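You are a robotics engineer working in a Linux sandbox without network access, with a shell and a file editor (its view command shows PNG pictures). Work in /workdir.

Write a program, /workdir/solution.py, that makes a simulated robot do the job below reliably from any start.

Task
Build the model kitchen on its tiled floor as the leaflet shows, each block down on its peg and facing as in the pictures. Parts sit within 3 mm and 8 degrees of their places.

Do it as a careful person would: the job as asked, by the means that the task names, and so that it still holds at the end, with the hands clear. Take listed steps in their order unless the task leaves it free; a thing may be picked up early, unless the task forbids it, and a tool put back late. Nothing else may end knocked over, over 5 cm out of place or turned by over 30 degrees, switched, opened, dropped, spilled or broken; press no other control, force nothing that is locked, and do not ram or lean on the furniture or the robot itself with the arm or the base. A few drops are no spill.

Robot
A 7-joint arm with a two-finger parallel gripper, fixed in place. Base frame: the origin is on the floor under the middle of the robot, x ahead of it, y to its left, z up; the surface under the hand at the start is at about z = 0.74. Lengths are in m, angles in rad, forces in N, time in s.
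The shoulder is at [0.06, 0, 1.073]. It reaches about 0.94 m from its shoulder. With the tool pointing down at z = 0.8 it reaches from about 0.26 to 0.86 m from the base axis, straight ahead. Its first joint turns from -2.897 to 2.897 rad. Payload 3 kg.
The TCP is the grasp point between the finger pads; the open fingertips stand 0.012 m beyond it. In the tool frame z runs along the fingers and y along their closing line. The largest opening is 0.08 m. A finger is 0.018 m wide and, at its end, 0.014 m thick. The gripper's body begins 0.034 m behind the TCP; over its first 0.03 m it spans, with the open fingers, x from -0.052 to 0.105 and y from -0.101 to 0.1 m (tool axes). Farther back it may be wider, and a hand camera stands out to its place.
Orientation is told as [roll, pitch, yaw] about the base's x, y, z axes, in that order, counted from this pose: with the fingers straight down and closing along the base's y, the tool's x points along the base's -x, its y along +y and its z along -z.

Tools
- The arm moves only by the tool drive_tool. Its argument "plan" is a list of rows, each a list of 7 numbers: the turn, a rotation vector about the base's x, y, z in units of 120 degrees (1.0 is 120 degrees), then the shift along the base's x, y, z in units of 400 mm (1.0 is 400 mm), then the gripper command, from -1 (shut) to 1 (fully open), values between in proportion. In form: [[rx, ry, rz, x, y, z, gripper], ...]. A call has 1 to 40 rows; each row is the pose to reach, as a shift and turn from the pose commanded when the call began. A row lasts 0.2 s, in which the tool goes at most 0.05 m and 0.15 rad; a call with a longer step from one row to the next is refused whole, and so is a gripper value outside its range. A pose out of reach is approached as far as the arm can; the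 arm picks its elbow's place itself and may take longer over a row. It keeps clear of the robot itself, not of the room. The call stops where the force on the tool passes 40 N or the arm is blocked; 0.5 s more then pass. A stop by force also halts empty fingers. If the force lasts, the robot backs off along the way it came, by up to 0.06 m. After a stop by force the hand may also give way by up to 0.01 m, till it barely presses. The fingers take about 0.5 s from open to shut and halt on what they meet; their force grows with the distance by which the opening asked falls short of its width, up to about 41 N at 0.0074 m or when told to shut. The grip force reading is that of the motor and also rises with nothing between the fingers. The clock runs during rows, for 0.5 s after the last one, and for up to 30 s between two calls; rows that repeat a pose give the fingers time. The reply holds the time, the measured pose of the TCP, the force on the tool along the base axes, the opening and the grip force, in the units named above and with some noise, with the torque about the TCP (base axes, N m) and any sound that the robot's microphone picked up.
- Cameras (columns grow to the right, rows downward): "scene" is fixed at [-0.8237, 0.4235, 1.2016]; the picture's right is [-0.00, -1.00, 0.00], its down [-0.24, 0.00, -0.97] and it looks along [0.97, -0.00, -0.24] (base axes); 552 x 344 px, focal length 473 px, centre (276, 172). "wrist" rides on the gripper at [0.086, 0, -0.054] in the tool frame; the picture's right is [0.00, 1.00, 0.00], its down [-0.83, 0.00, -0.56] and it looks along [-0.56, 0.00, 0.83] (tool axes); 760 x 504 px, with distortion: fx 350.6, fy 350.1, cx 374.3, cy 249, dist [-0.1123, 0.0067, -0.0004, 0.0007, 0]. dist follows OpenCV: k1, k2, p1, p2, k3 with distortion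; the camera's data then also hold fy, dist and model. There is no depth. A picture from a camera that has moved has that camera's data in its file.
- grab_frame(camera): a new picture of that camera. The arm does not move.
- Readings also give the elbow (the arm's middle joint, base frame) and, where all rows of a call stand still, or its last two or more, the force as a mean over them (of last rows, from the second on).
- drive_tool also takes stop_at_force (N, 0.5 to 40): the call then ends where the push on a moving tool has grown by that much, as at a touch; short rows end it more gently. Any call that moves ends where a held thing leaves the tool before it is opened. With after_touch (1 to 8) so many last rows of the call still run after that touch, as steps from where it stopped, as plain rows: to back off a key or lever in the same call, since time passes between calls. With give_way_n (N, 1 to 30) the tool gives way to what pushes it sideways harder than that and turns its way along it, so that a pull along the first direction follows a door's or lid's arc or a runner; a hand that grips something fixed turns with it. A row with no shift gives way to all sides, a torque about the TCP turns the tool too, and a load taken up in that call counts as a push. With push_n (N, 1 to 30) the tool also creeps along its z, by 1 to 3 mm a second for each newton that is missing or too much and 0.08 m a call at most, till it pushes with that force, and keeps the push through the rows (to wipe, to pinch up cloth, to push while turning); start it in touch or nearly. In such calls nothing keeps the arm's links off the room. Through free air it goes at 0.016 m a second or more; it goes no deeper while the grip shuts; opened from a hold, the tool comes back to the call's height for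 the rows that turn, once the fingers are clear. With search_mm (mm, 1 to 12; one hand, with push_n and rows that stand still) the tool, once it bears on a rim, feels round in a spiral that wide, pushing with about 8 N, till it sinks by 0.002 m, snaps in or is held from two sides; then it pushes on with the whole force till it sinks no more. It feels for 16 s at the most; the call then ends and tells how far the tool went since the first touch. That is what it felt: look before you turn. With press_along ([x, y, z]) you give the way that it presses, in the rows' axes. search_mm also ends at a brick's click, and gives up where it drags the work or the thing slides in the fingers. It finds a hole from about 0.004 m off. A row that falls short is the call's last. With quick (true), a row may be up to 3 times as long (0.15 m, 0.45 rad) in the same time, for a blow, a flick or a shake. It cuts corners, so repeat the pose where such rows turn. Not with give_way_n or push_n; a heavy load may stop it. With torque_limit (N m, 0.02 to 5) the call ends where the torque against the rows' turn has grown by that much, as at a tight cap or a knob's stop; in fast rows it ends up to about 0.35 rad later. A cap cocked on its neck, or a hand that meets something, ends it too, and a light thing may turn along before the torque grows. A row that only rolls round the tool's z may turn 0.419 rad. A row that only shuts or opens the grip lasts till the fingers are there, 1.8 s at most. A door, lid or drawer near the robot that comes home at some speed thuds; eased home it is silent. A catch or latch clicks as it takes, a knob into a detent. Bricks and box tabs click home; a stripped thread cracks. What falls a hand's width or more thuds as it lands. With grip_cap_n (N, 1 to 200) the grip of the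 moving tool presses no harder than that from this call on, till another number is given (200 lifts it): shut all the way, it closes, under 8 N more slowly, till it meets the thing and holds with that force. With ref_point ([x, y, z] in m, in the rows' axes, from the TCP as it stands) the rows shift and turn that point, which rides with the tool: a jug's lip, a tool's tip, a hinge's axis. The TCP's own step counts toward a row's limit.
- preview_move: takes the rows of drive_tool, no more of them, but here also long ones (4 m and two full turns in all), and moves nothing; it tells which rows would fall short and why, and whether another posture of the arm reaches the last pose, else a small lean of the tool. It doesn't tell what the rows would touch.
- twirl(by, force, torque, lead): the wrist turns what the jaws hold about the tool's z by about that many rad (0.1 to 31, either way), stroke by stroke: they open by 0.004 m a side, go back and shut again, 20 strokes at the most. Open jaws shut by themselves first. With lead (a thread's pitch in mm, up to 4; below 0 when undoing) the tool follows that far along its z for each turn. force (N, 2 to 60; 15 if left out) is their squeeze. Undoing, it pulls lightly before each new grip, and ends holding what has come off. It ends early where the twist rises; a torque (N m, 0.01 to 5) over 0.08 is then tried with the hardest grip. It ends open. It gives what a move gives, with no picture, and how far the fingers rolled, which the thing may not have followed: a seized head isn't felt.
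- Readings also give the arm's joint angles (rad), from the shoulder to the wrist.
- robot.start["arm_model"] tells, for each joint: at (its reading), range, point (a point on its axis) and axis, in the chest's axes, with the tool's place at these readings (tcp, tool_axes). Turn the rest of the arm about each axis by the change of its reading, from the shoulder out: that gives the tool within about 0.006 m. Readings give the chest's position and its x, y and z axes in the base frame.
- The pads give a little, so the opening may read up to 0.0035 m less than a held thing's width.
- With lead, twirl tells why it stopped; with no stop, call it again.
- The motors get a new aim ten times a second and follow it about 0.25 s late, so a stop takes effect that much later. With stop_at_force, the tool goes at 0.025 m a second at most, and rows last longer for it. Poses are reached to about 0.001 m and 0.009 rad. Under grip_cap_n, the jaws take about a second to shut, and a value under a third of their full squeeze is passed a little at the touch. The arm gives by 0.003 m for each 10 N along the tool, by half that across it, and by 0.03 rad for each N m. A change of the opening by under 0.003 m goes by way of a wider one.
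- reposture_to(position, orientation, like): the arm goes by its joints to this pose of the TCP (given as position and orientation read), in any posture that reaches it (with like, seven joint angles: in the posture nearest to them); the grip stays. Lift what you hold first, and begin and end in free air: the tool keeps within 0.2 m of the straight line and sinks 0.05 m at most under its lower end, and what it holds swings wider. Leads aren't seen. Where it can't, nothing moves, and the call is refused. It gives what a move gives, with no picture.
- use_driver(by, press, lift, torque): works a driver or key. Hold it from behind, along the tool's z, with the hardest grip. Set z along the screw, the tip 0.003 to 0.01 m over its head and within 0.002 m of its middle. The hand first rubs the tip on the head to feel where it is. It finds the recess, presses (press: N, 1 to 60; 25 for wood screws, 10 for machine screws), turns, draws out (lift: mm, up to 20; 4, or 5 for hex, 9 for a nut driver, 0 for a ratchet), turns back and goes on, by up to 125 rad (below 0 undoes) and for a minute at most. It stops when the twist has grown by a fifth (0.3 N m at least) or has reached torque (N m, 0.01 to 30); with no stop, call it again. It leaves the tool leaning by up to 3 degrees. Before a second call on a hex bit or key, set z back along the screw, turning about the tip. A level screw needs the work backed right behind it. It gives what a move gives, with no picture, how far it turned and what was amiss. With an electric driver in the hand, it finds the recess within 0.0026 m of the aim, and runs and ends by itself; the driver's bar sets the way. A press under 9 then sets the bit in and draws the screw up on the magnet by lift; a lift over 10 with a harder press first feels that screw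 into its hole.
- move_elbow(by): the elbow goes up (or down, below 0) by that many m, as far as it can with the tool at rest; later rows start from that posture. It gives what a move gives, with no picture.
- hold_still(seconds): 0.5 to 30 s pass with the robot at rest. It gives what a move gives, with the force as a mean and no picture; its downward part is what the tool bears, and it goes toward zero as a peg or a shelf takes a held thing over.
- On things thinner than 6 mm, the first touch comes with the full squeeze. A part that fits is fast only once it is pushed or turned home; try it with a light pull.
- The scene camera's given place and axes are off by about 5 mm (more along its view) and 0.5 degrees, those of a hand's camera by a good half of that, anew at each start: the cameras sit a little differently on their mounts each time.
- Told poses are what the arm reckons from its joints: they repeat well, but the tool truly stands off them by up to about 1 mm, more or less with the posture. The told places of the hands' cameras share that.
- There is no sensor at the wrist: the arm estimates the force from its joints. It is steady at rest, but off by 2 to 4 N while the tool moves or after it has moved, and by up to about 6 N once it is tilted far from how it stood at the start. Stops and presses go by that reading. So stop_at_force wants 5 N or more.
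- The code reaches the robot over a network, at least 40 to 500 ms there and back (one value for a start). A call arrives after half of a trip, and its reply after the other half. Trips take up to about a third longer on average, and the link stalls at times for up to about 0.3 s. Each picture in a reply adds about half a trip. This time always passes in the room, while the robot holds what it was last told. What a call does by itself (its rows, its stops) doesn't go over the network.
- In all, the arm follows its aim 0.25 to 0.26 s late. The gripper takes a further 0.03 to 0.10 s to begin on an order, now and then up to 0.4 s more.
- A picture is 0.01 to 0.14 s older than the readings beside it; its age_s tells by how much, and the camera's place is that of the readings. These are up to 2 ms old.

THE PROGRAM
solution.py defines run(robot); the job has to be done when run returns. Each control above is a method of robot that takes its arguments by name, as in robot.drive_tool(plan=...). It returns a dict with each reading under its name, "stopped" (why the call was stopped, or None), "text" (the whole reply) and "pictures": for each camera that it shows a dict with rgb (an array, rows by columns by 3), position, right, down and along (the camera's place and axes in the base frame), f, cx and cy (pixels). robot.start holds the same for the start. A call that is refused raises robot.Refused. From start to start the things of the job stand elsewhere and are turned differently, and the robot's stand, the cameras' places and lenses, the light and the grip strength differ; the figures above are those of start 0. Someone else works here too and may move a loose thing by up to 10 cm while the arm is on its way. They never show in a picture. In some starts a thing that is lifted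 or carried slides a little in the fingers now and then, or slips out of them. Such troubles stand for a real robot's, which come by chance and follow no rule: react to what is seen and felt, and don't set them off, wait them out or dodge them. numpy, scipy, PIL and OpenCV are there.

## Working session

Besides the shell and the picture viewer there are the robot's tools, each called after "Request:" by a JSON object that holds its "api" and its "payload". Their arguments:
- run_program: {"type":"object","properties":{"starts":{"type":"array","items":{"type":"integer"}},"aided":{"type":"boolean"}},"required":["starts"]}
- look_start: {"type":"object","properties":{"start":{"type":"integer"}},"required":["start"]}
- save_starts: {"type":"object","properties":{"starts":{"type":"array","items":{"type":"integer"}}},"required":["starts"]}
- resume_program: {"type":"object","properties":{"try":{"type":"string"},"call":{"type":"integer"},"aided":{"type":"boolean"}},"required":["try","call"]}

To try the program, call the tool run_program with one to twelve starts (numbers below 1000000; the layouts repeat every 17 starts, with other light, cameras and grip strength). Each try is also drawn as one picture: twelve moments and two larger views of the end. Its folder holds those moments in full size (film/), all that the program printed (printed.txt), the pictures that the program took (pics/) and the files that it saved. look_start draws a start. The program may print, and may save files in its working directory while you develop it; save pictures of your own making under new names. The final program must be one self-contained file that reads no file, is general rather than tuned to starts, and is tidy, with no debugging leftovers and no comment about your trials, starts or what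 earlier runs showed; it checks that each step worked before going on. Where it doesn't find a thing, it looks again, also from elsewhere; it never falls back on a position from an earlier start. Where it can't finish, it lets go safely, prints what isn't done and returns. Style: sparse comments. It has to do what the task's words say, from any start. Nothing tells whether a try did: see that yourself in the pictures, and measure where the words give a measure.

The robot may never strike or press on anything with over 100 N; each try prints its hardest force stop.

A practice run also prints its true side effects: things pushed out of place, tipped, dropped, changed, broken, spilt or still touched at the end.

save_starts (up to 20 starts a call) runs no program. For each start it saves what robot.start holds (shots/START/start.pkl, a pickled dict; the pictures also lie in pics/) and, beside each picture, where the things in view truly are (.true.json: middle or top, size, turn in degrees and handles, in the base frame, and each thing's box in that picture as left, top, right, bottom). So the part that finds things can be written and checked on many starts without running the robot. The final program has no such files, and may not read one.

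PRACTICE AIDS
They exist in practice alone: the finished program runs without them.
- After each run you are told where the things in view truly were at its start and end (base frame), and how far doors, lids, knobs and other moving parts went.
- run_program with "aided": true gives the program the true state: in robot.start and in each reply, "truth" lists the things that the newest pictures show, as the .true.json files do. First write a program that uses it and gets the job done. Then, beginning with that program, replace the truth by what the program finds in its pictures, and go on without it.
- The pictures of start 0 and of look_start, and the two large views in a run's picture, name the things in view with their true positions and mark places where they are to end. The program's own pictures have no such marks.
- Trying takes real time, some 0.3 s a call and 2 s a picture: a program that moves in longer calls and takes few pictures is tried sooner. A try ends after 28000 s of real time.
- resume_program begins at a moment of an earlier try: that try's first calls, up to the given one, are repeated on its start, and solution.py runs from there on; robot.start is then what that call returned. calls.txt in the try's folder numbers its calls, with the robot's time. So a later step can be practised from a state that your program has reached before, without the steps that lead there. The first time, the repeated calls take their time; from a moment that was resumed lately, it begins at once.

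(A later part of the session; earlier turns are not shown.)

```bash
cd /workdir; cat src/00_head.py src/10_parts.py src/20_view.py
```

```text
"""Builds the model kitchen of the leaflet on its tiled floor."""
import collections
import copy
import functools
import itertools
import math

import cv2
import numpy as np
from scipy import ndimage, special
from scipy.spatial.transform import Rotation

cv2.setNumThreads(1)

MM = 0.001
UP = np.array([0.0, 0.0, 1.0])
CORNERS = np.array(list(itertools.product((-1.0, 1.0), repeat=3)))


class Mishap(Exception):
    """A step did not work, and is to be tried again."""


class Unfinished(Exception):
    """The job can't be finished."""


# ---------------------------------------------------------------- geometry

def unit(v):
    return v / np.maximum(np.linalg.norm(v, axis=-1, keepdims=True), 1e-12)


def wrap(angle):
    return (angle + math.pi) % (2 * math.pi) - math.pi


def turn(w):
    return Rotation.from_rotvec(w).as_matrix()


def turn_z(angle):
    return turn(np.multiply.outer(angle, UP))


def turn_vector(R):
    return Rotation.from_matrix(R).as_rotvec()


def pose(R=np.eye(3), p=(0.0, 0.0, 0.0)):
    R, p = np.asarray(R), np.asarray(p)
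    T = np.zeros(np.broadcast_shapes(R.shape[:-2], p.shape[:-1]) + (4, 4))
    T[..., :3, :3], T[..., :3, 3], T[..., 3, 3] = R, p, 1.0
    return T


def inverse(T):
    R = np.swapaxes(T[..., :3, :3], -1, -2)
    return pose(R, -(R @ T[..., :3, 3:])[..., 0])


def apply(T, points):
    return np.asarray(points) @ np.swapaxes(T[..., :3, :3], -1, -2) + (T[:3, 3] if T.ndim == 2 else T[..., None, :3, 3])


def shifted(T, by):
    return pose(T[..., :3, :3], T[..., :3, 3] + by)


def backed(T, by):
    return shifted(T, -by * T[..., :3, 2])


def twisted(T, step, about):
    """T turned by step[3:] about a point and then shifted by step[:3]."""
    R = turn(step[..., 3:])
    return pose(R, about + step[..., :3] - R @ about) @ T


def grid(*axes):
    return np.stack(np.meshgrid(*axes, indexing="ij"), -1)


def heading(T):
    return math.atan2(T[1, 0], T[0, 0])


def angle_between(A, B):
    return float(np.linalg.norm(turn_vector(A[:3, :3] @ B[:3, :3].T)))


def distance(A, B):
    return np.linalg.norm(A[..., :3, 3] - B[..., :3, 3], axis=-1)


class Boxes:
    """Oriented boxes: their poses (n, 4, 4) and half sizes (n, 3)."""

    def __init__(self, poses=(), halves=()):
        self.poses = np.reshape(poses, (-1, 4, 4))
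        self.halves = np.reshape(halves, (-1, 3))

    @staticmethod
    def spanning(spans):
        spans = np.reshape(spans, (-1, 3, 2)) * MM
        return Boxes(pose(p=spans.mean(2)), np.abs(spans[..., 1] - spans[..., 0]) / 2)

    def __add__(self, other):
        return Boxes(np.concatenate([self.poses, other.poses]), np.concatenate([self.halves, other.halves]))

    def __len__(self):
        return len(self.halves)

    def __getitem__(self, index):
        return Boxes(self.poses[index], self.halves[index])

    def moved(self, T):
        return Boxes(T @ self.poses, self.halves)

    def grown(self, by):
        return Boxes(self.poses, self.halves + by)

    def corners(self):
        return apply(self.poses, CORNERS * self.halves[:, None]).reshape(-1, 3)

    def local(self, points):
        return (points - self.poses[:, None, :3, 3]) @ self.poses[:, :3, :3]

    def contain(self, points):
        return (np.abs(self.local(points)) <= self.halves[:, None]).all(2).any(0)

    def hide(self, eye, points):
        """Which of the points lie behind or inside a box, as seen from the eye."""
        middle = points.mean(0)
        sight, to_box = middle - eye, self.poses[:, :3, 3] - eye
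        along = np.clip(to_box @ sight / (sight @ sight), 0, 1)
        spread = np.linalg.norm(points - middle, axis=1).max()
        near = self[np.linalg.norm(to_box - along[:, None] * sight, axis=1) < spread + np.linalg.norm(self.halves, axis=1)]
        start = near.local(eye[None])
        step = 1 / (near.local(points) - start + 1e-12)
        centre, width = -start * step, np.abs(near.halves[:, None] * step)
        low, high = centre - width, centre + width
        enter = np.maximum(np.maximum(low[..., 0], low[..., 1]), low[..., 2])
        leave = np.minimum(np.minimum(high[..., 0], high[..., 1]), high[..., 2])
        return ((enter < leave) & (enter < 1) & (leave > 0)).any(0)

    def clearance(self, placements, others, cap=0.03):
        """For each placement of these boxes, a lower bound of their distance from the others."""
        result = np.full(len(placements), cap)
        mine = placements[:, None] @ self.poses
        offset = others.local(mine[..., :3, 3].reshape(-1, 3))
        rough = np.linalg.norm(np.maximum(np.abs(offset) - others.halves[:, None], 0), axis=2)
        j, k = np.nonzero(rough < np.tile(np.linalg.norm(self.halves, axis=1), len(placements)) + cap)
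        for s in range(0, len(j), 20000):
            jj, kk = j[s:s + 20000], k[s:s + 20000]
            R = np.swapaxes(others.poses[jj, :3, :3], 1, 2) @ mine.reshape(-1, 4, 4)[kk, :3, :3]
            t, a, b, A = offset[jj, kk], others.halves[jj], self.halves[kk % len(self)], np.abs(R)
            gap = np.maximum((np.abs(t) - a - (A @ b[..., None])[..., 0]).max(1),
                             (np.abs((t[:, None] @ R)[:, 0]) - b - (a[:, None] @ A)[:, 0]).max(1))
            u, v = [1, 2, 0], [2, 0, 1]
            cross = (np.abs(t[:, v, None] * R[:, u] - t[:, u, None] * R[:, v])
                     - a[:, u, None] * A[:, v] - a[:, v, None] * A[:, u]
                     - b[:, None, u] * A[:, :, v] - b[:, None, v] * A[:, :, u])
            sine = np.sqrt(np.maximum(1 - R * R, 1e-9))
            gap = np.maximum(gap, np.where(sine > 0.02, cross / sine, -1.0).max((1, 2)))
            np.minimum.at(result, kk // len(self), gap)
        return result


def join(groups):
    return sum(groups, Boxes())


# ---------------------------------------------------------------- the kit and its leaflet (sizes in mm)

PEG_HEIGHT = 5


def block(width, depth, low, high, x=0.0, y=0.0):
    return x - width / 2, x + width / 2, y - depth / 2, y + depth / 2, low, high


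def peg(level, x=0.0, y=0.0, width=14, depth=14):
    return block(width, depth, level, level + PEG_HEIGHT, x, y)


ROW, ISLAND_ROW, MIDDLE, ISLAND_MIDDLE = 62.0, -50.0, 20.5, -30.5
FLOOR_PEGS = [(x, ROW) for x in (-118.5, -77.5, -36.5, MIDDLE, 77.5, 118.5)] + [(ISLAND_MIDDLE + x, ISLAND_ROW) for x in (-51, 0, 51)]
FLOOR = Boxes.spanning([block(290, 190, -15, 0)] + [peg(0, x, y) for x, y in FLOOR_PEGS])
TILE_LINES = ([((x, -94, 0), (x, 94, 0), UP, True) for x in range(-120, 121, 40)]
              + [((-144, y, 0), (144, y, 0), UP, True) for y in range(-80, 81, 40)])
BENCH_HEIGHT, MAT_LEVEL, TABLE_LEVEL, TRAY_HEIGHT = 0.74, -0.015, -0.025, 0.06
WORK_MAT = Boxes.spanning(block(900, 320, -10, 0))
LEAFLET = Boxes.spanning(block(420, 3, 0, 300, y=1.5))


# ---------------------------------------------------------------- pictures

HIDDEN, THING, WOOD, MAT = range(4)
WOOD_HUE, MAT_HUE = (0.073, -0.173), (-0.37, -0.153)


def tint(rgb):
    """Red and blue against green, as logarithms, and the logarithm of green."""
    r, g, b = np.moveaxis(np.log(np.asarray(rgb, np.float32) + 6), -1, 0)
    return np.stack([r - g, b - g, g], -1)


def has_hue(tints, hue, least, aside):
    along = tints[..., :2] @ np.float32(hue) / np.dot(hue, hue)
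    return (along > least) & (along < 2.3) & (np.abs(tints[..., :2] @ unit(np.float32([-hue[1], hue[0]]))) < aside)


class View:
    """A picture with its camera. `mount` corrects the told place of the camera; `grey` is the tiled floor's tint."""

    def __init__(self, picture, mount=np.eye(4), blind=Boxes(), grey=None):
        self.rgb, self.grey = np.ascontiguousarray(picture["rgb"], dtype=np.uint8), grey
        axes = Rotation.from_matrix(np.array([picture["right"], picture["down"], picture["along"]]).T).as_matrix()
        self.told = pose(axes, picture["position"])
        self.T = self.told @ mount
        self.focal = np.array([picture["f"], picture.get("fy", picture["f"])])
        self.centre = np.array([picture["cx"], picture["cy"]])
        self.dist = np.array(picture.get("dist", np.zeros(5)), dtype=float)
        self.size = np.array(self.rgb.shape[1::-1])
        self.free = cv2.circle(np.zeros(self.rgb.shape[:2], np.uint8), self.centre.astype(int), int(1.17 * self.focal[0]), 1, -1)
        self.free[self.silhouette(blind.moved(self.told))] = 0

    @property
    def eye(self):
        return self.T[:3, 3]

    def within(self, frame):
        """The same picture, for points that are given in another frame."""
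        view = copy.copy(self)
        view.T = inverse(frame) @ self.T
        return view

    def project(self, points):
        q = (points - self.eye) @ self.T[:3, :3]
        depth = np.maximum(q[..., 2], 1e-4)
        x, y = np.clip(q[..., 0] / depth, -4, 4), np.clip(q[..., 1] / depth, -4, 4)
        k1, k2, p1, p2, k3 = self.dist
        r2 = np.minimum(x * x + y * y, 2.6)
        gain = 1 + r2 * (k1 + r2 * (k2 + r2 * k3)) + 2 * (p1 * y + p2 * x)
        return np.stack([x * gain + p2 * r2, y * gain + p1 * r2], -1) * self.focal + self.centre

    def slope(self, points):
        """How the pixel of each point changes as the point moves: (n, 2, 3)."""
        uv = self.project(points[:, None] + np.vstack([np.zeros(3), np.eye(3) * 1e-5]))
        return np.swapaxes(uv[:, 1:] - uv[:, :1], 1, 2) / 1e-5

    def rays(self, uv):
        K = np.array([[self.focal[0], 0, self.centre[0]], [0, self.focal[1], self.centre[1]], [0, 0, 1]])
        xy = cv2.undistortPointsIter(np.reshape(uv, (-1, 1, 2)).astype(float), K, self.dist, None, None, (3, 30, 1e-6))
        return np.column_stack([xy[:, 0], np.ones(len(xy))]) @ self.T[:3, :3].T

    def on_level(self, uv, z):
        rays = self.rays(uv)
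        return self.eye + rays * ((z - self.eye[2]) / np.minimum(rays[:, 2], -1e-3))[:, None]

    def silhouette(self, boxes):
        mask = np.zeros(self.rgb.shape[:2], np.uint8)
        for box in boxes.corners().reshape(-1, 8, 3):
            outline = self.project((box[:, None] + box).reshape(-1, 3) / 2)
            cv2.fillConvexPoly(mask, cv2.convexHull(np.clip(outline, -3000, 3000).astype(np.int32)), 1)
        return mask > 0

    def lookup(self, image, uv):
        """The image's values at the nearest pixels, and 0 outside of it."""
        u, v = (uv[..., 0] + 0.5).astype(np.int32), (uv[..., 1] + 0.5).astype(np.int32)
        inside = (u >= 4) & (v >= 4) & (u < self.size[0] - 4) & (v < self.size[1] - 4)
        values = image[v * inside, u * inside]
        return values * inside.reshape(inside.shape + (1,) * (image.ndim - 2))

    def shows(self, uv):
        return self.lookup(self.free, uv) > 0

    def colours(self, uv):
        grid = np.reshape(uv, (len(uv), -1, 2)).astype(np.float32)
        values = cv2.remap(self.rgb, grid, None, cv2.INTER_LINEAR, borderMode=cv2.BORDER_REPLICATE)
        return values.reshape(uv.shape[:-1] + (3,)).astype(np.float32)

    def flattened(self, T, xs, ys):
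        """The picture laid onto the plane z = 0 of a frame, and where it shows that plane."""
        uv = self.project(apply(T, grid(xs, ys, [0.0])[:, :, 0]))
        return self.colours(uv), self.shows(uv)

    def tints(self):
        return (tint(cv2.GaussianBlur(self.rgb.astype(np.float32), (0, 0), 1.0)) - self.grey).astype(np.float16)

    def cover(self):
        """Each pixel as HIDDEN by the hand, taken by a THING, or bare WOOD or MAT."""
        tints = self.tints.astype(np.float32)
        return np.uint8(np.select([has_hue(tints, WOOD_HUE, 0.6, 0.1), has_hue(tints, MAT_HUE, 0.55, 0.13)], [WOOD, MAT], THING) * self.free)

    def edge_map(self):
        """At half size, for six directions: how near each pixel is to an edge that runs that way."""
        image = cv2.GaussianBlur(self.rgb.astype(np.float32), (0, 0), 1.1)
        image = np.log(image + 30)
        dx, dy = cv2.Sobel(image, -1, 1, 0), cv2.Sobel(image, -1, 0, 1)
        xx, yy, xy = (dx * dx).sum(2), (dy * dy).sum(2), (dx * dy).sum(2)
        power, angle = xx + yy, 0.5 * np.arctan2(2 * xy, xx - yy)
        crest = cv2.Canny(*(np.int16(1000 * np.sqrt(power) * f(angle)) for f in (np.cos, np.sin)), 60, 110, L2gradient=True)
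        near_thing = cv2.dilate(cv2.morphologyEx(np.uint8(self.cover == THING), cv2.MORPH_OPEN, np.ones((3, 3))), np.ones((5, 5)))
        strength = 255 * power / (power + 0.035) * (crest > 0) * self.free * (0.35 + 0.65 * near_thing)
        layers = []
        for k in range(6):
            layer = np.uint8(strength * (np.abs(np.sin(angle - k * math.pi / 6)) > 0.92))
            for radius in range(7):
                shape = cv2.getStructuringElement(cv2.MORPH_CROSS if radius % 2 else cv2.MORPH_RECT, (3, 3))
                layer = np.maximum(layer, cv2.subtract(cv2.dilate(layer, shape), 30))
            layers.append(np.where(self.free, np.maximum(layer, 1), 0)[::2, ::2])
        return np.pad(np.array(layers), ((0, 0), (1, 1), (1, 1)))

    def find_edges(self, points, tangents, thin, reach):
        """Searches across each model edge for an edge (or a thin dark line) in the picture.

        Returns the offsets in pixels, their strengths and how the offsets change as the points move."""
        uv, slope = self.project(points), self.slope(points)
        along = unit((slope @ tangents[..., None])[..., 0])
        across = along[:, ::-1] * (-1, 1)
        steps = np.arange(-math.ceil(reach) - 3, math.ceil(reach) + 4)
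        strip = (uv[:, None, None] + steps[:, None, None] * across[:, None, None]
                 + np.array([-2.0, 0.0, 2.0])[:, None] * along[:, None, None])
        profile = self.colours(strip).sum(2) / 3
        level = profile[:, 2:-2].sum(2) / 3
        contrast = np.linalg.norm(profile[:, 3:-1] - profile[:, 1:-3], axis=2)
        dip = np.maximum((profile[:, 4:] + profile[:, :-4]).sum(2) / 3 - 2 * level, 0)
        contrast = np.where(thin[:, None], dip, contrast)
        left, middle, right = contrast[:, :-2], contrast[:, 1:-1], contrast[:, 2:]
        offset = steps[3:-3] + np.clip(0.5 * (right - left) / np.maximum(2 * middle - left - right, 1e-6), -0.5, 0.5)
        ratio = (middle / (level[:, 1:-1] + 40) / 0.09) ** 2
        strength = ratio / (1 + ratio) * (middle >= left) * (middle >= right) * (np.abs(offset) <= reach)
        best = np.argmax(strength * ratio ** 0.1 * np.exp(-(offset / reach) ** 2), axis=1)
        rows = np.arange(len(best))
        return offset[rows, best], strength[rows, best], (across[:, None] @ slope)[:, 0]


class Outline:
    """Sample points along the edges of a shape, with the faces that meet there. Round things show only their silhouettes."""

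    def __init__(self, boxes, spacing, lines=(), tubes=(), core=Boxes()):
        segments = []
        for T, half in zip(boxes.poses, boxes.halves):
            for a in range(3):
                for s, t in itertools.product((-1, 1), repeat=2):
                    n1, n2 = s * T[:3, (a + 1) % 3], t * T[:3, (a + 2) % 3]
                    middle = T[:3, 3] + n1 * half[(a + 1) % 3] + n2 * half[(a + 2) % 3]
                    if half[a] > 3.1 * MM:
                        segments.append((middle, T[:3, a] * half[a], n1, n2, False, False))
        for start, end, normal, thin in lines:
            segments.append((np.add(start, end) * MM / 2, np.subtract(end, start) * MM / 2, normal, normal, thin, False))
        for start, end, radius in tubes:
            middle, half = np.add(start, end) * MM / 2, np.subtract(end, start) * MM / 2
            normals = turn(np.outer(np.arange(25) * math.pi / 12, unit(half))) @ (1, 0, 0)
            segments += [(middle + radius * MM * normals[k], half, normals[k - 1], normals[k + 1], False, True) for k in range(1, 24, 2)]
        rows = []
        for middle, half, *traits in segments:
            length = np.linalg.norm(half)
            n = max(2, round(2 * length / spacing))
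            rows += [(middle + half * (1 - min(0.3, MM / length)) * ((2 * k + 1) / n - 1), half / length, *traits) for k in range(n)]
        self.points, self.tangents, self.n1, self.n2, self.thin, self.smooth = (np.array(column) for column in zip(*rows))
        self.solid, self.size = (boxes + core).grown(-0.3 * MM), len(rows) - 0.75 * self.smooth.sum()

    def near(self, point, radius):
        outline, kept = copy.copy(self), np.linalg.norm(self.points - point, axis=1) < radius
        for name in ("points", "tangents", "n1", "n2", "thin", "smooth"):
            setattr(outline, name, getattr(self, name)[kept])
        return outline

    def visible(self, view, T, others=Boxes()):
        """Indices of the samples in sight, and which of those lie on the silhouette."""
        eye = apply(inverse(T), view.eye)
        sight = unit(eye - self.points)
        a, b = (sight * self.n1).sum(1), (sight * self.n2).sum(1)
        front, back = np.maximum(a, b), np.minimum(a, b)
        facing = np.where(self.smooth, front * back < 0, (front > 0.1) & (np.abs(back - 0.05) > 0.05))
        index = np.flatnonzero(facing & view.shows(view.project(apply(T, self.points))))
        if len(index):
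            index = index[~(self.solid + others.moved(inverse(T))).hide(eye, self.points[index] + sight[index] * 0.6 * MM)]
        return index, back[index] < 0


def edge_rows(outline, T, view, index, reach, about):
    """Weighted linear equations for a small motion of T that brings its edges onto the picture's."""
    points = apply(T, outline.points[index])
    offset, strength, slope = view.find_edges(points, outline.tangents[index] @ T[:3, :3].T, outline.thin[index], reach)
    return np.hstack([slope, np.cross(points - about, slope)]), offset, strength


def robust_step(J, offset, strength, scale, stiffness, pull):
    """Solves J step = offset, outliers aside, against springs that pull the step towards `pull`."""
    step = np.zeros(J.shape[1])
    for spread in (2.0, 1.3, 1.0, 1.0):
        weighted = J.T * (strength / (1 + ((offset - J @ step) / (scale * spread)) ** 2) ** 2)
        step = np.linalg.solve(weighted @ J + np.diag(stiffness), weighted @ offset + stiffness * pull)
    return step


LOOSE, SNUG, TIGHT = np.repeat([0.02, 0.4], 3), np.repeat([0.003, 0.08], 3), np.repeat([0.001, 0.01], 3)
SLIDING = np.array([1, 1, 0.01, 0.01, 0.01, 1])


def fit(outline, T, views, others=Boxes(), reaches=(6, 4, 3, 2), play=LOOSE):
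    """Refines a pose on the edges in the views; `play` is how far each coordinate is expected to be off."""
    about = apply(T, outline.points.mean(0))
    total = np.zeros(6)
    for reach in reaches:
        seen = [(view, outline.visible(view, T, others)[0]) for view in views]
        rows = [edge_rows(outline, T, view, index, reach, about + total[:3]) for view, index in seen if len(index)]
        if not rows:
            break
        J, offset, strength = (np.concatenate(column) for column in zip(*rows))
        step = robust_step(J, offset, strength, 0.4 * reach, (0.5 * reach / play) ** 2, -total)
        T = twisted(T, step, about + total[:3])
        total += step
    return T


def agreement(outline, T, views, others=Boxes(), reach=1.5):
    """The share of the edges in sight that the pictures bear out, and how much of them is in sight."""
    found = expected = 0.0
    for view in views:
        index, silhouette = outline.visible(view, T, others)
        if len(index):
            _, offset, strength = edge_rows(outline, T, view, index, reach + 0.5, T[:3, 3])
            weight = np.where(silhouette, 1.0, 0.5)
            found += weight @ (strength * np.exp(-0.5 * (offset / reach) ** 2))
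            expected += weight.sum()
    return found / (expected + 1.0), expected


def support(outline, T, views, others):
    """Like the agreement, but higher for a pose that accounts for more edges."""
    share, amount = agreement(outline, T, views, others)
    return 1.6 * (share - 0.3) * amount / outline.size


BOX_EDGES = np.array([(i, j) for i, j in itertools.combinations(range(8), 2) if np.abs(CORNERS[i] - CORNERS[j]).sum() == 2])
EDGE_MIDDLES = CORNERS[BOX_EDGES].mean(1)


def rough_score(half, views, poses):
    """For many poses of a box: how much of its edges lies near edges in the pictures."""
    if len(poses) > 3000:
        return np.concatenate([rough_score(half, views, poses[i:i + 3000]) for i in range(0, len(poses), 3000)])
    points = apply(poses, np.vstack([CORNERS, EDGE_MIDDLES]) * half)
    found, expected = np.zeros(len(poses)), np.full(len(poses), 30.0)
    for view in views:
        eye = ((view.eye - poses[:, None, :3, 3]) @ poses[:, :3, :3]).astype(np.float32)
        faces = ((eye * np.float32(EDGE_MIDDLES) > half) @ np.ones(3, np.float32))
        uv = np.float32(view.project(points) / 2 + 1.5)
        first, middle, last = uv[:, BOX_EDGES[:, 0]], uv[:, 8:], uv[:, BOX_EDGES[:, 1]]
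        du, dv = np.moveaxis(last - first, -1, 0)
        weight = np.minimum(np.hypot(du, dv), 45) * np.float32([0, 1, 0.5])[faces.astype(int)]
        layer = np.rint(np.arctan2(dv, du) * (6 / math.pi) + 12).astype(np.int32) % 6
        _, rows, columns = view.edge_map.shape
        for at in (0.75 * first + 0.25 * middle, 0.25 * first + 0.75 * middle, 0.25 * last + 0.75 * middle, 0.75 * last + 0.25 * middle):
            u, v = np.clip(at[..., 0], 0, columns - 1).astype(np.int32), np.clip(at[..., 1], 0, rows - 1).astype(np.int32)
            near = view.edge_map.take((layer * rows + v) * columns + u)
            found += (weight * near).sum(1) / 255
            expected += (weight * (near > 0)).sum(1)
    return found / expected


def climb(score, half, poses, spread, rounds=7, tries=40):
    """Moves each pose of a box to where its score is higher, by random steps that shrink."""
    random = np.random.default_rng(0)
    for k in range(rounds):
        steps = random.normal(size=(len(poses), tries, 6)) * np.repeat(spread, 3) * 0.76 ** k * (random.random((len(poses), tries, 6)) < 0.6)
        steps[:, 0] = 0
        pivots = apply(poses, random.uniform(-1, 1, (tries, 3)) * half)
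        R = turn(steps[..., 3:].reshape(-1, 3)).reshape(len(poses), tries, 3, 3)
        moved = pose(R, pivots + steps[..., :3] - (R @ pivots[..., None])[..., 0]) @ poses[:, None]
        scores = score(moved.reshape(-1, 4, 4)).reshape(len(poses), tries)
        poses = moved[np.arange(len(poses)), scores.argmax(1)]
    return poses, scores.max(1)
```

```bash
cd /workdir; cat src/25_bench.py src/28_kinds.py
```

```text
# ---------------------------------------------------------------- the bench

FLOOR_OUTLINE = Outline(FLOOR, 0.005, TILE_LINES)


def find_floor(view, level):
    """The pose of the tiled floor, from the pattern of its orange pegs, and how clearly its faintest pegs show."""
    cell = 0.003
    axis = np.arange(-0.45, 0.45, cell)
    frame = pose(p=view.on_level(view.centre, level + 0.005)[0])
    colours, seen = view.flattened(frame, axis, axis)
    warmth = tint(colours) @ np.float32([1, -1, 0])
    spots = np.clip(cv2.GaussianBlur(warmth, (0, 0), 1.3) - ndimage.maximum_filter(
        cv2.GaussianBlur(warmth, (0, 0), 1.0), footprint=np.abs(np.hypot(*np.mgrid[-7:8, -7:8]) - 6.3) < 0.5), 0, 0.25)
    spots = np.pad(cv2.dilate(spots * seen, np.ones((3, 3))) + cv2.GaussianBlur(spots * seen, (0, 0), 1.2), 50)
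    pegs, n, best = np.column_stack([FLOOR_PEGS, np.zeros(9)]) * MM, len(axis), (-1, None, None)
    for yaw in np.radians(np.arange(0, 360, 2)):
        values = np.array([spots[i:i + n, j:j + n] for i, j, _ in np.rint(pegs @ turn_z(yaw).T / cell).astype(int) + 50])
        i, j = np.unravel_index(values.sum(0).argmax(), (n, n))
        if values[:, i, j].sum() > best[0]:
            best = values[:, i, j].sum(), np.sort(values[:, i, j])[1], frame @ pose(turn_z(yaw), (axis[i], axis[j], -0.005))
    return best[2], best[1]


def calibrate(views, floor):
    """Finds the camera's error on its mount together with the floor's pose; the views are corrected."""
    mount, total = inverse(views[0].told) @ views[0].T, np.zeros(12)
    play = np.r_[0.02, 0.02, 0.01, 1e-4, 1e-4, 0.1, np.full(3, 0.005), np.full(3, 0.008)]
    for reach in (10, 7, 5, 3, 2, 2):
        rows = []
        for view in views:
            index = FLOOR_OUTLINE.visible(view, floor)[0]
            J, offset, strength = edge_rows(FLOOR_OUTLINE, floor, view, index, reach, floor[:3, 3])
            about_eye = J[:, 3:] + np.cross(floor[:3, 3] - view.eye, J[:, :3])
            rows.append((np.hstack([J, -J[:, :3] @ view.T[:3, :3], -about_eye @ view.T[:3, :3]]), offset, strength))
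        step = robust_step(*(np.concatenate(column) for column in zip(*rows)), 0.4 * reach, (3 / play) ** 2, -total)
        floor, mount, total = twisted(floor, step[:6], floor[:3, 3]), mount @ pose(turn(step[9:]), step[6:9]), total + step
        for view in views:
            view.T = view.told @ mount
    return floor, mount


def floor_grey(views, floor):
    points = apply(floor, grid(np.arange(-0.13, 0.13, 0.01), np.arange(-0.08, 0.08, 0.01), [0.0]).reshape(-1, 3))
    pixels = [(view, view.project(points)) for view in views]
    return np.median(np.concatenate([tint(view.colours(uv))[view.shows(uv)] for view, uv in pixels]), axis=0)


def share(views, points, classes):
    """For each point, the share of the pictures showing it in which it falls on these classes of pixel."""
    cover = np.array([view.lookup(view.cover, view.project(points)) for view in views])
    return np.isin(cover, classes).sum(0) / np.maximum((cover != HIDDEN).sum(0), 1)


def bounding_box(points, low, high):
    """The smallest upright box round some points of the plane; its x runs along its longer side."""
    centre, size, angle = cv2.minAreaRect(np.float32(points))
    T = pose(turn_z(math.radians(angle + 90 * (size[1] > size[0]))), (*centre, (low + high) / 2))
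    return Boxes(T, (max(size) / 2, min(size) / 2, (high - low) / 2))


class Bench:
    """The things that stay in place. Its frame lies on the mat, with x along the bench and y away from the robot."""

    def __init__(self, views, floor, shoulder):
        axis = np.arange(-0.7, 0.7, 0.004)
        cells = grid(axis, axis, [MAT_LEVEL])[:, :, 0]
        green = ndimage.binary_opening(share(views, apply(floor, cells), [MAT]) > 0.3, iterations=2)
        labels = ndimage.label(green | (np.abs(cells[..., :2]) < FLOOR.halves[0, :2] + 0.03).all(2))[0]
        T = floor @ bounding_box(cells[green & (labels == labels[len(axis) // 2, len(axis) // 2])][:, :2], MAT_LEVEL, MAT_LEVEL).poses[0]
        T = T @ pose(turn_z(math.pi * (T[:3, 1] @ (T[:3, 3] - shoulder) < 0)))
        self.frame = fit(Outline(WORK_MAT, 0.01), T, views, reaches=(16, 10, 6, 4, 3), play=np.array([0.02, 0.02, 1e-5, 1e-5, 1e-5, 0.03]))
        self.mat = WORK_MAT.moved(self.frame)
        self.floor, self.leaflet, self.trays = floor, Boxes(), Boxes()
        self.table = Boxes.spanning(block(2000, 1200, -60, -10, y=380)).moved(self.frame)

    def fixtures(self):
        return FLOOR.moved(self.floor) + self.mat + self.table + self.leaflet + self.trays

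    def backdrop(self):
        """The fixtures that are neither wood nor mat."""
        return self.leaflet + self.trays + FLOOR[:1].grown(-0.002).moved(self.floor)

    def occluders(self):
        return self.backdrop() + (self.mat + self.table).grown(-0.001)

    def level(self, points, margin=0.0):
        """The height of the ground under each point, with the mat and the floor wider by a margin."""
        height = np.full(len(points), self.floor[2, 3] + TABLE_LEVEL)
        for box, level in ((self.mat, MAT_LEVEL), (FLOOR[:1].moved(self.floor), 0.0)):
            height[box.grown(UP + margin).contain(points)] = self.floor[2, 3] + level
        return height

    def find_leaflet(self, views):
        """The leaflet leans back behind the mat; the space behind it counts as solid."""
        places = grid(np.arange(-0.3, 0.3, 0.006), np.arange(0.1, 0.32, 0.005), [-0.003]).reshape(-1, 3)
        poses = self.frame @ pose(turn([-math.pi / 6, 0, 0]), places) @ LEAFLET.poses[0]
        score = functools.partial(rough_score, LEAFLET.halves[0], views)
        poses, scores = climb(score, LEAFLET.halves[0], poses[np.argsort(-score(poses))[:8]], (0.004, 0.015))
        self.leaflet = Boxes(poses[scores.argmax()] @ pose(p=(0, 0.06, 0)), LEAFLET.halves + (0, 0.06, 0))

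    def find_surroundings(self, views):
        """The table's front and ends, and the trays: wide things that hide the wood behind the mat."""
        xs, ys = np.arange(-1.0, 1.0, 0.005), np.arange(-0.35, 0.5, 0.005)
        cells = grid(xs, ys, [TABLE_LEVEL - MAT_LEVEL])[:, :, 0]
        bare = ndimage.binary_opening(share(views, apply(self.frame, cells), [WOOD, MAT]) > 0.5, iterations=3)
        front = ys[np.argmax(bare[np.abs(xs) < 0.4].mean(0) > 0.5)]
        left, right = xs[bare[:, (ys > 0) & (ys < 0.2)].mean(1) > 0.5][[0, -1]]
        self.table = Boxes.spanning(np.array([left, right, front, 0.6, -0.06, -0.01]) / MM).moved(self.frame)
        taken = share(views, apply(self.frame, cells + TRAY_HEIGHT * UP), [THING]) > 0.8
        taken &= ~ndimage.binary_erosion(bare) & (cells[..., 0] > left + 0.01) & (cells[..., 0] < right - 0.01) & (cells[..., 1] > 0.1)
        beside = np.abs(self.leaflet.local(apply(self.frame, cells.reshape(-1, 3)))[0, :, 0]) > LEAFLET.halves[0, 0] + 0.1
        labels, n = ndimage.label(ndimage.binary_opening(ndimage.binary_fill_holes(taken) & beside.reshape(taken.shape), np.ones((17, 17))))
        self.trays = join(bounding_box(cells[labels == k + 1][:, :2], -0.01, TRAY_HEIGHT - 0.01) for k in range(n)).grown(0.003).moved(self.frame)


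# ---------------------------------------------------------------- the blocks and their places (sizes in mm)

QUARTER_TURNS = np.rint(Rotation.create_group("O").as_matrix())
CREAM, WHITE, BLACK = (-0.02, -0.02, 0.36), (-0.035, 0.03, 0.5), (-0.04, 0.07, -0.85)


class Pattern:
    """Marks on one face of a block: printed ones that change its brightness, or pegs, which change its hue."""

    def __init__(self, half, lean, marks, raised, trust):
        R = turn([lean, 0, 0])
        self.half, self.raised, self.trust = np.abs(R.T) @ half, raised, trust
        self.frame, self.marks = pose(R, R[:, 2] * self.half[2]), np.array(marks) * (MM, MM, MM, MM, 1)

    def measure(self, T, view, others):
        """How strongly the marks show if the block lies thus (1: as printed), and the spread of that figure."""
        frame = T @ self.frame
        eye = apply(inverse(frame), view.eye)
        sight = unit(eye)
        if sight[2] < 0.22:
            return None
        pixel = np.linalg.norm(eye) / view.focal[0] / np.sqrt(1 - sight[:2] ** 2)
        inner = self.half[:2] - 0.6 * MM - 1.3 * pixel
        axes = [np.linspace(-r, r, max(3, int(2 * r / max(step, 0.5 * MM)))) for r, step in zip(inner, pixel)]
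        points = apply(frame, grid(*axes, [0.0]).reshape(-1, 3))
        uv = view.project(points)
        seen = view.shows(uv) & ~others.hide(view.eye, points)
        if inner.min() < 2 * MM or seen.mean() < 0.3:
            return None
        shift = -self.raised * 0.7 * PEG_HEIGHT * MM * sight[:2] / sight[2]
        spans = [[special.ndtr((axis - mark[2 * k] - shift[k]) / blur) - special.ndtr((axis - mark[2 * k + 1] - shift[k]) / blur)
                  for k, (axis, blur) in enumerate(zip(axes, np.hypot(pixel, 0.4 * MM)))] for mark in self.marks]
        model = sum(mark[4] * np.outer(*span) for mark, span in zip(self.marks, spans)).ravel()
        colours = view.colours(uv)
        actual = tint(colours) @ (1, -1, 0) if self.raised else np.log(colours @ (0.6, 0.3, 0.1) + 6)
        actual = actual * (-1 if self.raised and np.median(tint(colours)[:, 1]) < -0.6 else 1)
        shading = np.polynomial.legendre.legvander2d(*(grid(*axes) / inner).reshape(-1, 2).T, (2, 2 if self.raised else 4))[seen]
        both = np.column_stack([model, actual])[seen]
        model, actual = (both - shading @ np.linalg.lstsq(shading, both, rcond=1e-4)[0]).T
        power = model @ model + 1e-9
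        strength = model @ actual / power
        return strength, 2.7 * np.std(actual - np.clip(strength, 0, 1.5) * model) / math.sqrt(power)

    def evidence(self, T, view, others):
        """The log odds that the marks are there."""
        strength, spread = self.measure(T, view, others) or (0.0, 100.0)
        there, absent = spread ** 2 + 0.3 ** 2, spread ** 2 + 0.08 ** 2
        strength = np.clip(strength, 0.0, 1.3 + spread)
        odds = 0.5 * ((strength - 0.04) ** 2 / absent - (strength - 1) ** 2 / there + math.log(absent / there))
        return self.trust * math.asinh(odds / self.trust)


class Kind:
    """A kind of block. Its frame lies in the middle of its body, with the front towards -y.

    The sizes are given from its foot. Marks are rectangles (from, to, from, to, change of log brightness)."""

    def __init__(self, name, size, colour, extras=(), front=(), top=(), holes=((0, 0, 15, 15),), likenesses=1, tubes=(), handles=Boxes()):
        self.name, self.colour = name, np.float32(colour)
        self.half = np.array(size) * MM / 2
        self.boxes = Boxes.spanning([block(*size[:2], 0, size[2]), *extras]).moved(pose(p=-self.half * UP))
        self.body, self.extras = self.boxes[:1], self.boxes[1:]
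        panels = [[(x, y, size[2] / 2) for x, y in ((a, c), (b, c), (b, d), (a, d))] for a, b, c, d, dark in top if dark < -1]
        lines = [(panel[k - 1], panel[k], UP, False) for panel in panels for k in range(4)]
        seams = [[(x, -size[1] / 2, (c + d - size[2]) / 2) for x in (a, b)] for a, b, c, d, _ in front if d - c < 0.55]
        self.plain, self.outline = Outline(self.body, 0.003), Outline(self.boxes, 0.002, lines)
        self.seamed = Outline(self.boxes, 0.002, lines + [(*seam, (0, -1, 0), True) for seam in seams])
        if tubes:
            tubes = [(np.subtract(a, self.half * UP / MM), np.subtract(b, self.half * UP / MM), r) for a, b, r in tubes]
            circle = turn_z(np.linspace(0, 2 * math.pi, 17))[:, 0]
            rims = [(b + r * u, b + r * v, UP, False) for _, b, r in tubes if r > 5 for u, v in zip(circle, circle[1:])]
            self.outline = self.seamed = Outline(self.body, 0.0015, rims, tubes, self.extras.grown(-0.6 * MM))
        self.pegs = self.extras[[span[5] - span[4] == PEG_HEIGHT for span in extras] or slice(0)]
        self.handles = handles.moved(pose(p=-self.half * UP))
        self.likenesses = pose(turn_z(np.arange(likenesses) * 2 * math.pi / likenesses))
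        front = [(a, b, c - size[2] / 2, d - size[2] / 2, dark) for a, b, c, d, dark in front]
        foot = [(x - w / 2, x + w / 2, -y - d / 2, -y + d / 2, -0.5) for x, y, w, d in holes]
        pegs = [(*span[:4], 0.3) for span in extras if span[5] - span[4] == PEG_HEIGHT]
        self.patterns = [Pattern(self.half, *face) for face in ((math.pi / 2, front, False, 6), (0, top, False, 6),
                                                                (0, pegs, True, 6), (math.pi, foot, False, 1.5)) if face[1]]

    def probes(self):
        """Points inside the block and just outside of it, with weights that add up to 1 and to -1."""
        cells = grid(*[np.arange(-0.0385, 0.04, 0.0035)] * 3).reshape(-1, 3)
        extras = apply(self.extras.poses, grid(*[(-0.6, 0, 0.6)] * 3).reshape(-1, 3) * self.extras.halves[:, None]).reshape(-1, 3)
        groups = [cells[self.body.contain(cells) & ~self.body.grown(-0.004).contain(cells)], extras[::2],
                  cells[self.boxes.grown(0.0062).contain(cells) & ~self.boxes.grown(0.0027).contain(cells)][::3]]
        return np.vstack(groups), np.concatenate([np.full(len(g), w / len(g)) for g, w in zip(groups, (0.6, 0.4, -1))])

    def turns(self, within):
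        """The quarter turns that leave the body's shape as it is, to within so much."""
        return QUARTER_TURNS[np.abs(np.abs(QUARTER_TURNS) @ self.half - self.half).max(1) <= within / 2 + 1e-9]


def line(half, level, width=1.0, dark=-0.9):
    return -half, half, level - width / 2, level + width / 2, dark


def door(level, dark):
    return [line(16, level - 3, 1, dark), line(20, level, 0.5, dark), line(16, level + 3, 1, dark), line(20, 5.4, 0.4, -0.5)]


WIDE = Kind("wide drawer", (72, 40, 52), CREAM, [peg(52)], [line(28, 48.7, 0.7), line(35, 25.7, 0.4), line(28, 22.3, 0.7)])
LOW = Kind("low drawer", (40, 40, 33), CREAM, [peg(33)], [line(15, 29.5, dark=-0.6), line(19, 5, 0.4, -0.5)])
HOB = Kind("hob", (72, 40, 10), WHITE, [peg(10, 0, 13, 30, 6)], top=[(-28.7, 28.7, -18.5, 3.9, -1.2)])
SPLASHBACK = Kind("splashback", (72, 14, 34), (-0.1, -0.77, 0.1), [peg(34, 0, 0, 30, 6)], holes=[(0, 0, 31, 7)], likenesses=2)
HOOD = Kind("hood", (58, 22, 36), (-0.05, 0.05, 0.3), [block(20, 16, 36, 50, y=3)],
            [line(22, 7.5), line(22, 28)] + [(x - w, x + w, 7.5, 28, -0.9) for x, w in ((-21.5, 0.5), (0, 1), (21.5, 0.5))], holes=[(0, 4, 31, 7)])
OVEN = Kind("oven", (40, 40, 70), (0.0, 0.02, 0.05), [peg(70)],
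            [line(18, 67, 2), line(15.5, 47.2, 23.5), line(18, 28.3, 2.5), line(15.5, 12, 18)])
COFFEE = Kind("coffee machine", (40, 40, 70), BLACK, [peg(70)],
              [line(15, 52.2, 22.5, 0.8), line(3, 57.7, 11.5, -0.8), line(19, 31.5, 11, 0.6), line(18, 34, 3, -0.6)])
CUPBOARD = Kind("cupboard", (40, 40, 44), CREAM, front=[line(15, 3.5, dark=-0.4)])
LARDER = Kind("larder", (40, 40, 147), CREAM, front=door(67.5, -0.8))
FRIDGE = Kind("fridge", (40, 40, 147), (-0.2, 0.15, 0.1), front=door(58.3, -0.55))
ISLAND = Kind("island unit", (50, 46, 51), (0.0, -0.01, -0.45), [peg(51)], [line(24, z, 0.6, -0.35) for z in (4.5, 20, 35.5)])
ISLAND_TOP = Kind("island top", (158, 54, 11), WHITE, [peg(11, -50, 4.5), peg(11, 47, -15, 7, 7)],
                  top=[(32.5, 62, -3.5, 18.5, -0.4)], holes=[(x, 0, 15, 15) for x in (-51, 0, 51)])
SCALE = Kind("scale", (24, 24, 10), (-0.04, 0.05, -1.0), [block(15, 15, 10, 16)], likenesses=4, tubes=[((0, 0, 10), (0, 0, 16), 9.2)],
             handles=join(Boxes.spanning(block(18.4, 8, 10, 16)).moved(pose(turn_z(k * math.pi / 8))) for k in range(8)))
SPOUT = [(0, 0, 11.8), (0, 0, 27), (0, 3, 29.3), (0, 12, 30), (0, 14.3, 28), (0, 14.3, 23.5)]
TAP = Kind("tap", (14, 14, 11.8), (-0.02, 0.02, -0.1), [block(3.8, 3.8, 11.8, 30), block(3.8, 15, 28, 31.8, y=7.5), block(3.4, 3.4, 23.5, 30, y=14.3)],
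           holes=[(0, 0, 8, 8)], tubes=[(a, b, 2.0) for a, b in zip(SPOUT, SPOUT[1:])], handles=Boxes.spanning(block(4, 13, 17, 32, y=3.5)))
SMALL = (SCALE, TAP)


class Slot:
    """A place in the kitchen, in the floor's frame, and the slot whose peg it sits on."""

    def __init__(self, kind, x, y, on=None):
        self.kind, self.on = kind, on
        foot = np.zeros(3) if on is None else on.T[:3, 3] + on.kind.half * UP
        self.T = pose(p=foot + (x * MM, y * MM, kind.half[2]))


def leaflet_steps():
    lows = [Slot(LOW, x, ROW) for x in (-36.5, 77.5)]
    wide = Slot(WIDE, MIDDLE, ROW)
    hob = Slot(HOB, 0, 0, wide)
    splashback = Slot(SPLASHBACK, 0, 13, hob)
    machines = [Slot(OVEN, 0, 0, lows[0]), Slot(COFFEE, 0, 0, lows[1])]
    units = [Slot(ISLAND, ISLAND_MIDDLE + x, ISLAND_ROW) for x in (-51, 0, 51)]
    top = Slot(ISLAND_TOP, 0, 0, units[1])
    return [wide, *lows, hob, splashback, Slot(HOOD, 0, -4, splashback), *machines, *(Slot(CUPBOARD, 0, 0, slot) for slot in machines),
            Slot(FRIDGE, -77.5, ROW), Slot(LARDER, -118.5, ROW), Slot(LARDER, 118.5, ROW), *units, top,
            Slot(TAP, 47, -15, top), Slot(SCALE, -50, 4.5, top)]
```

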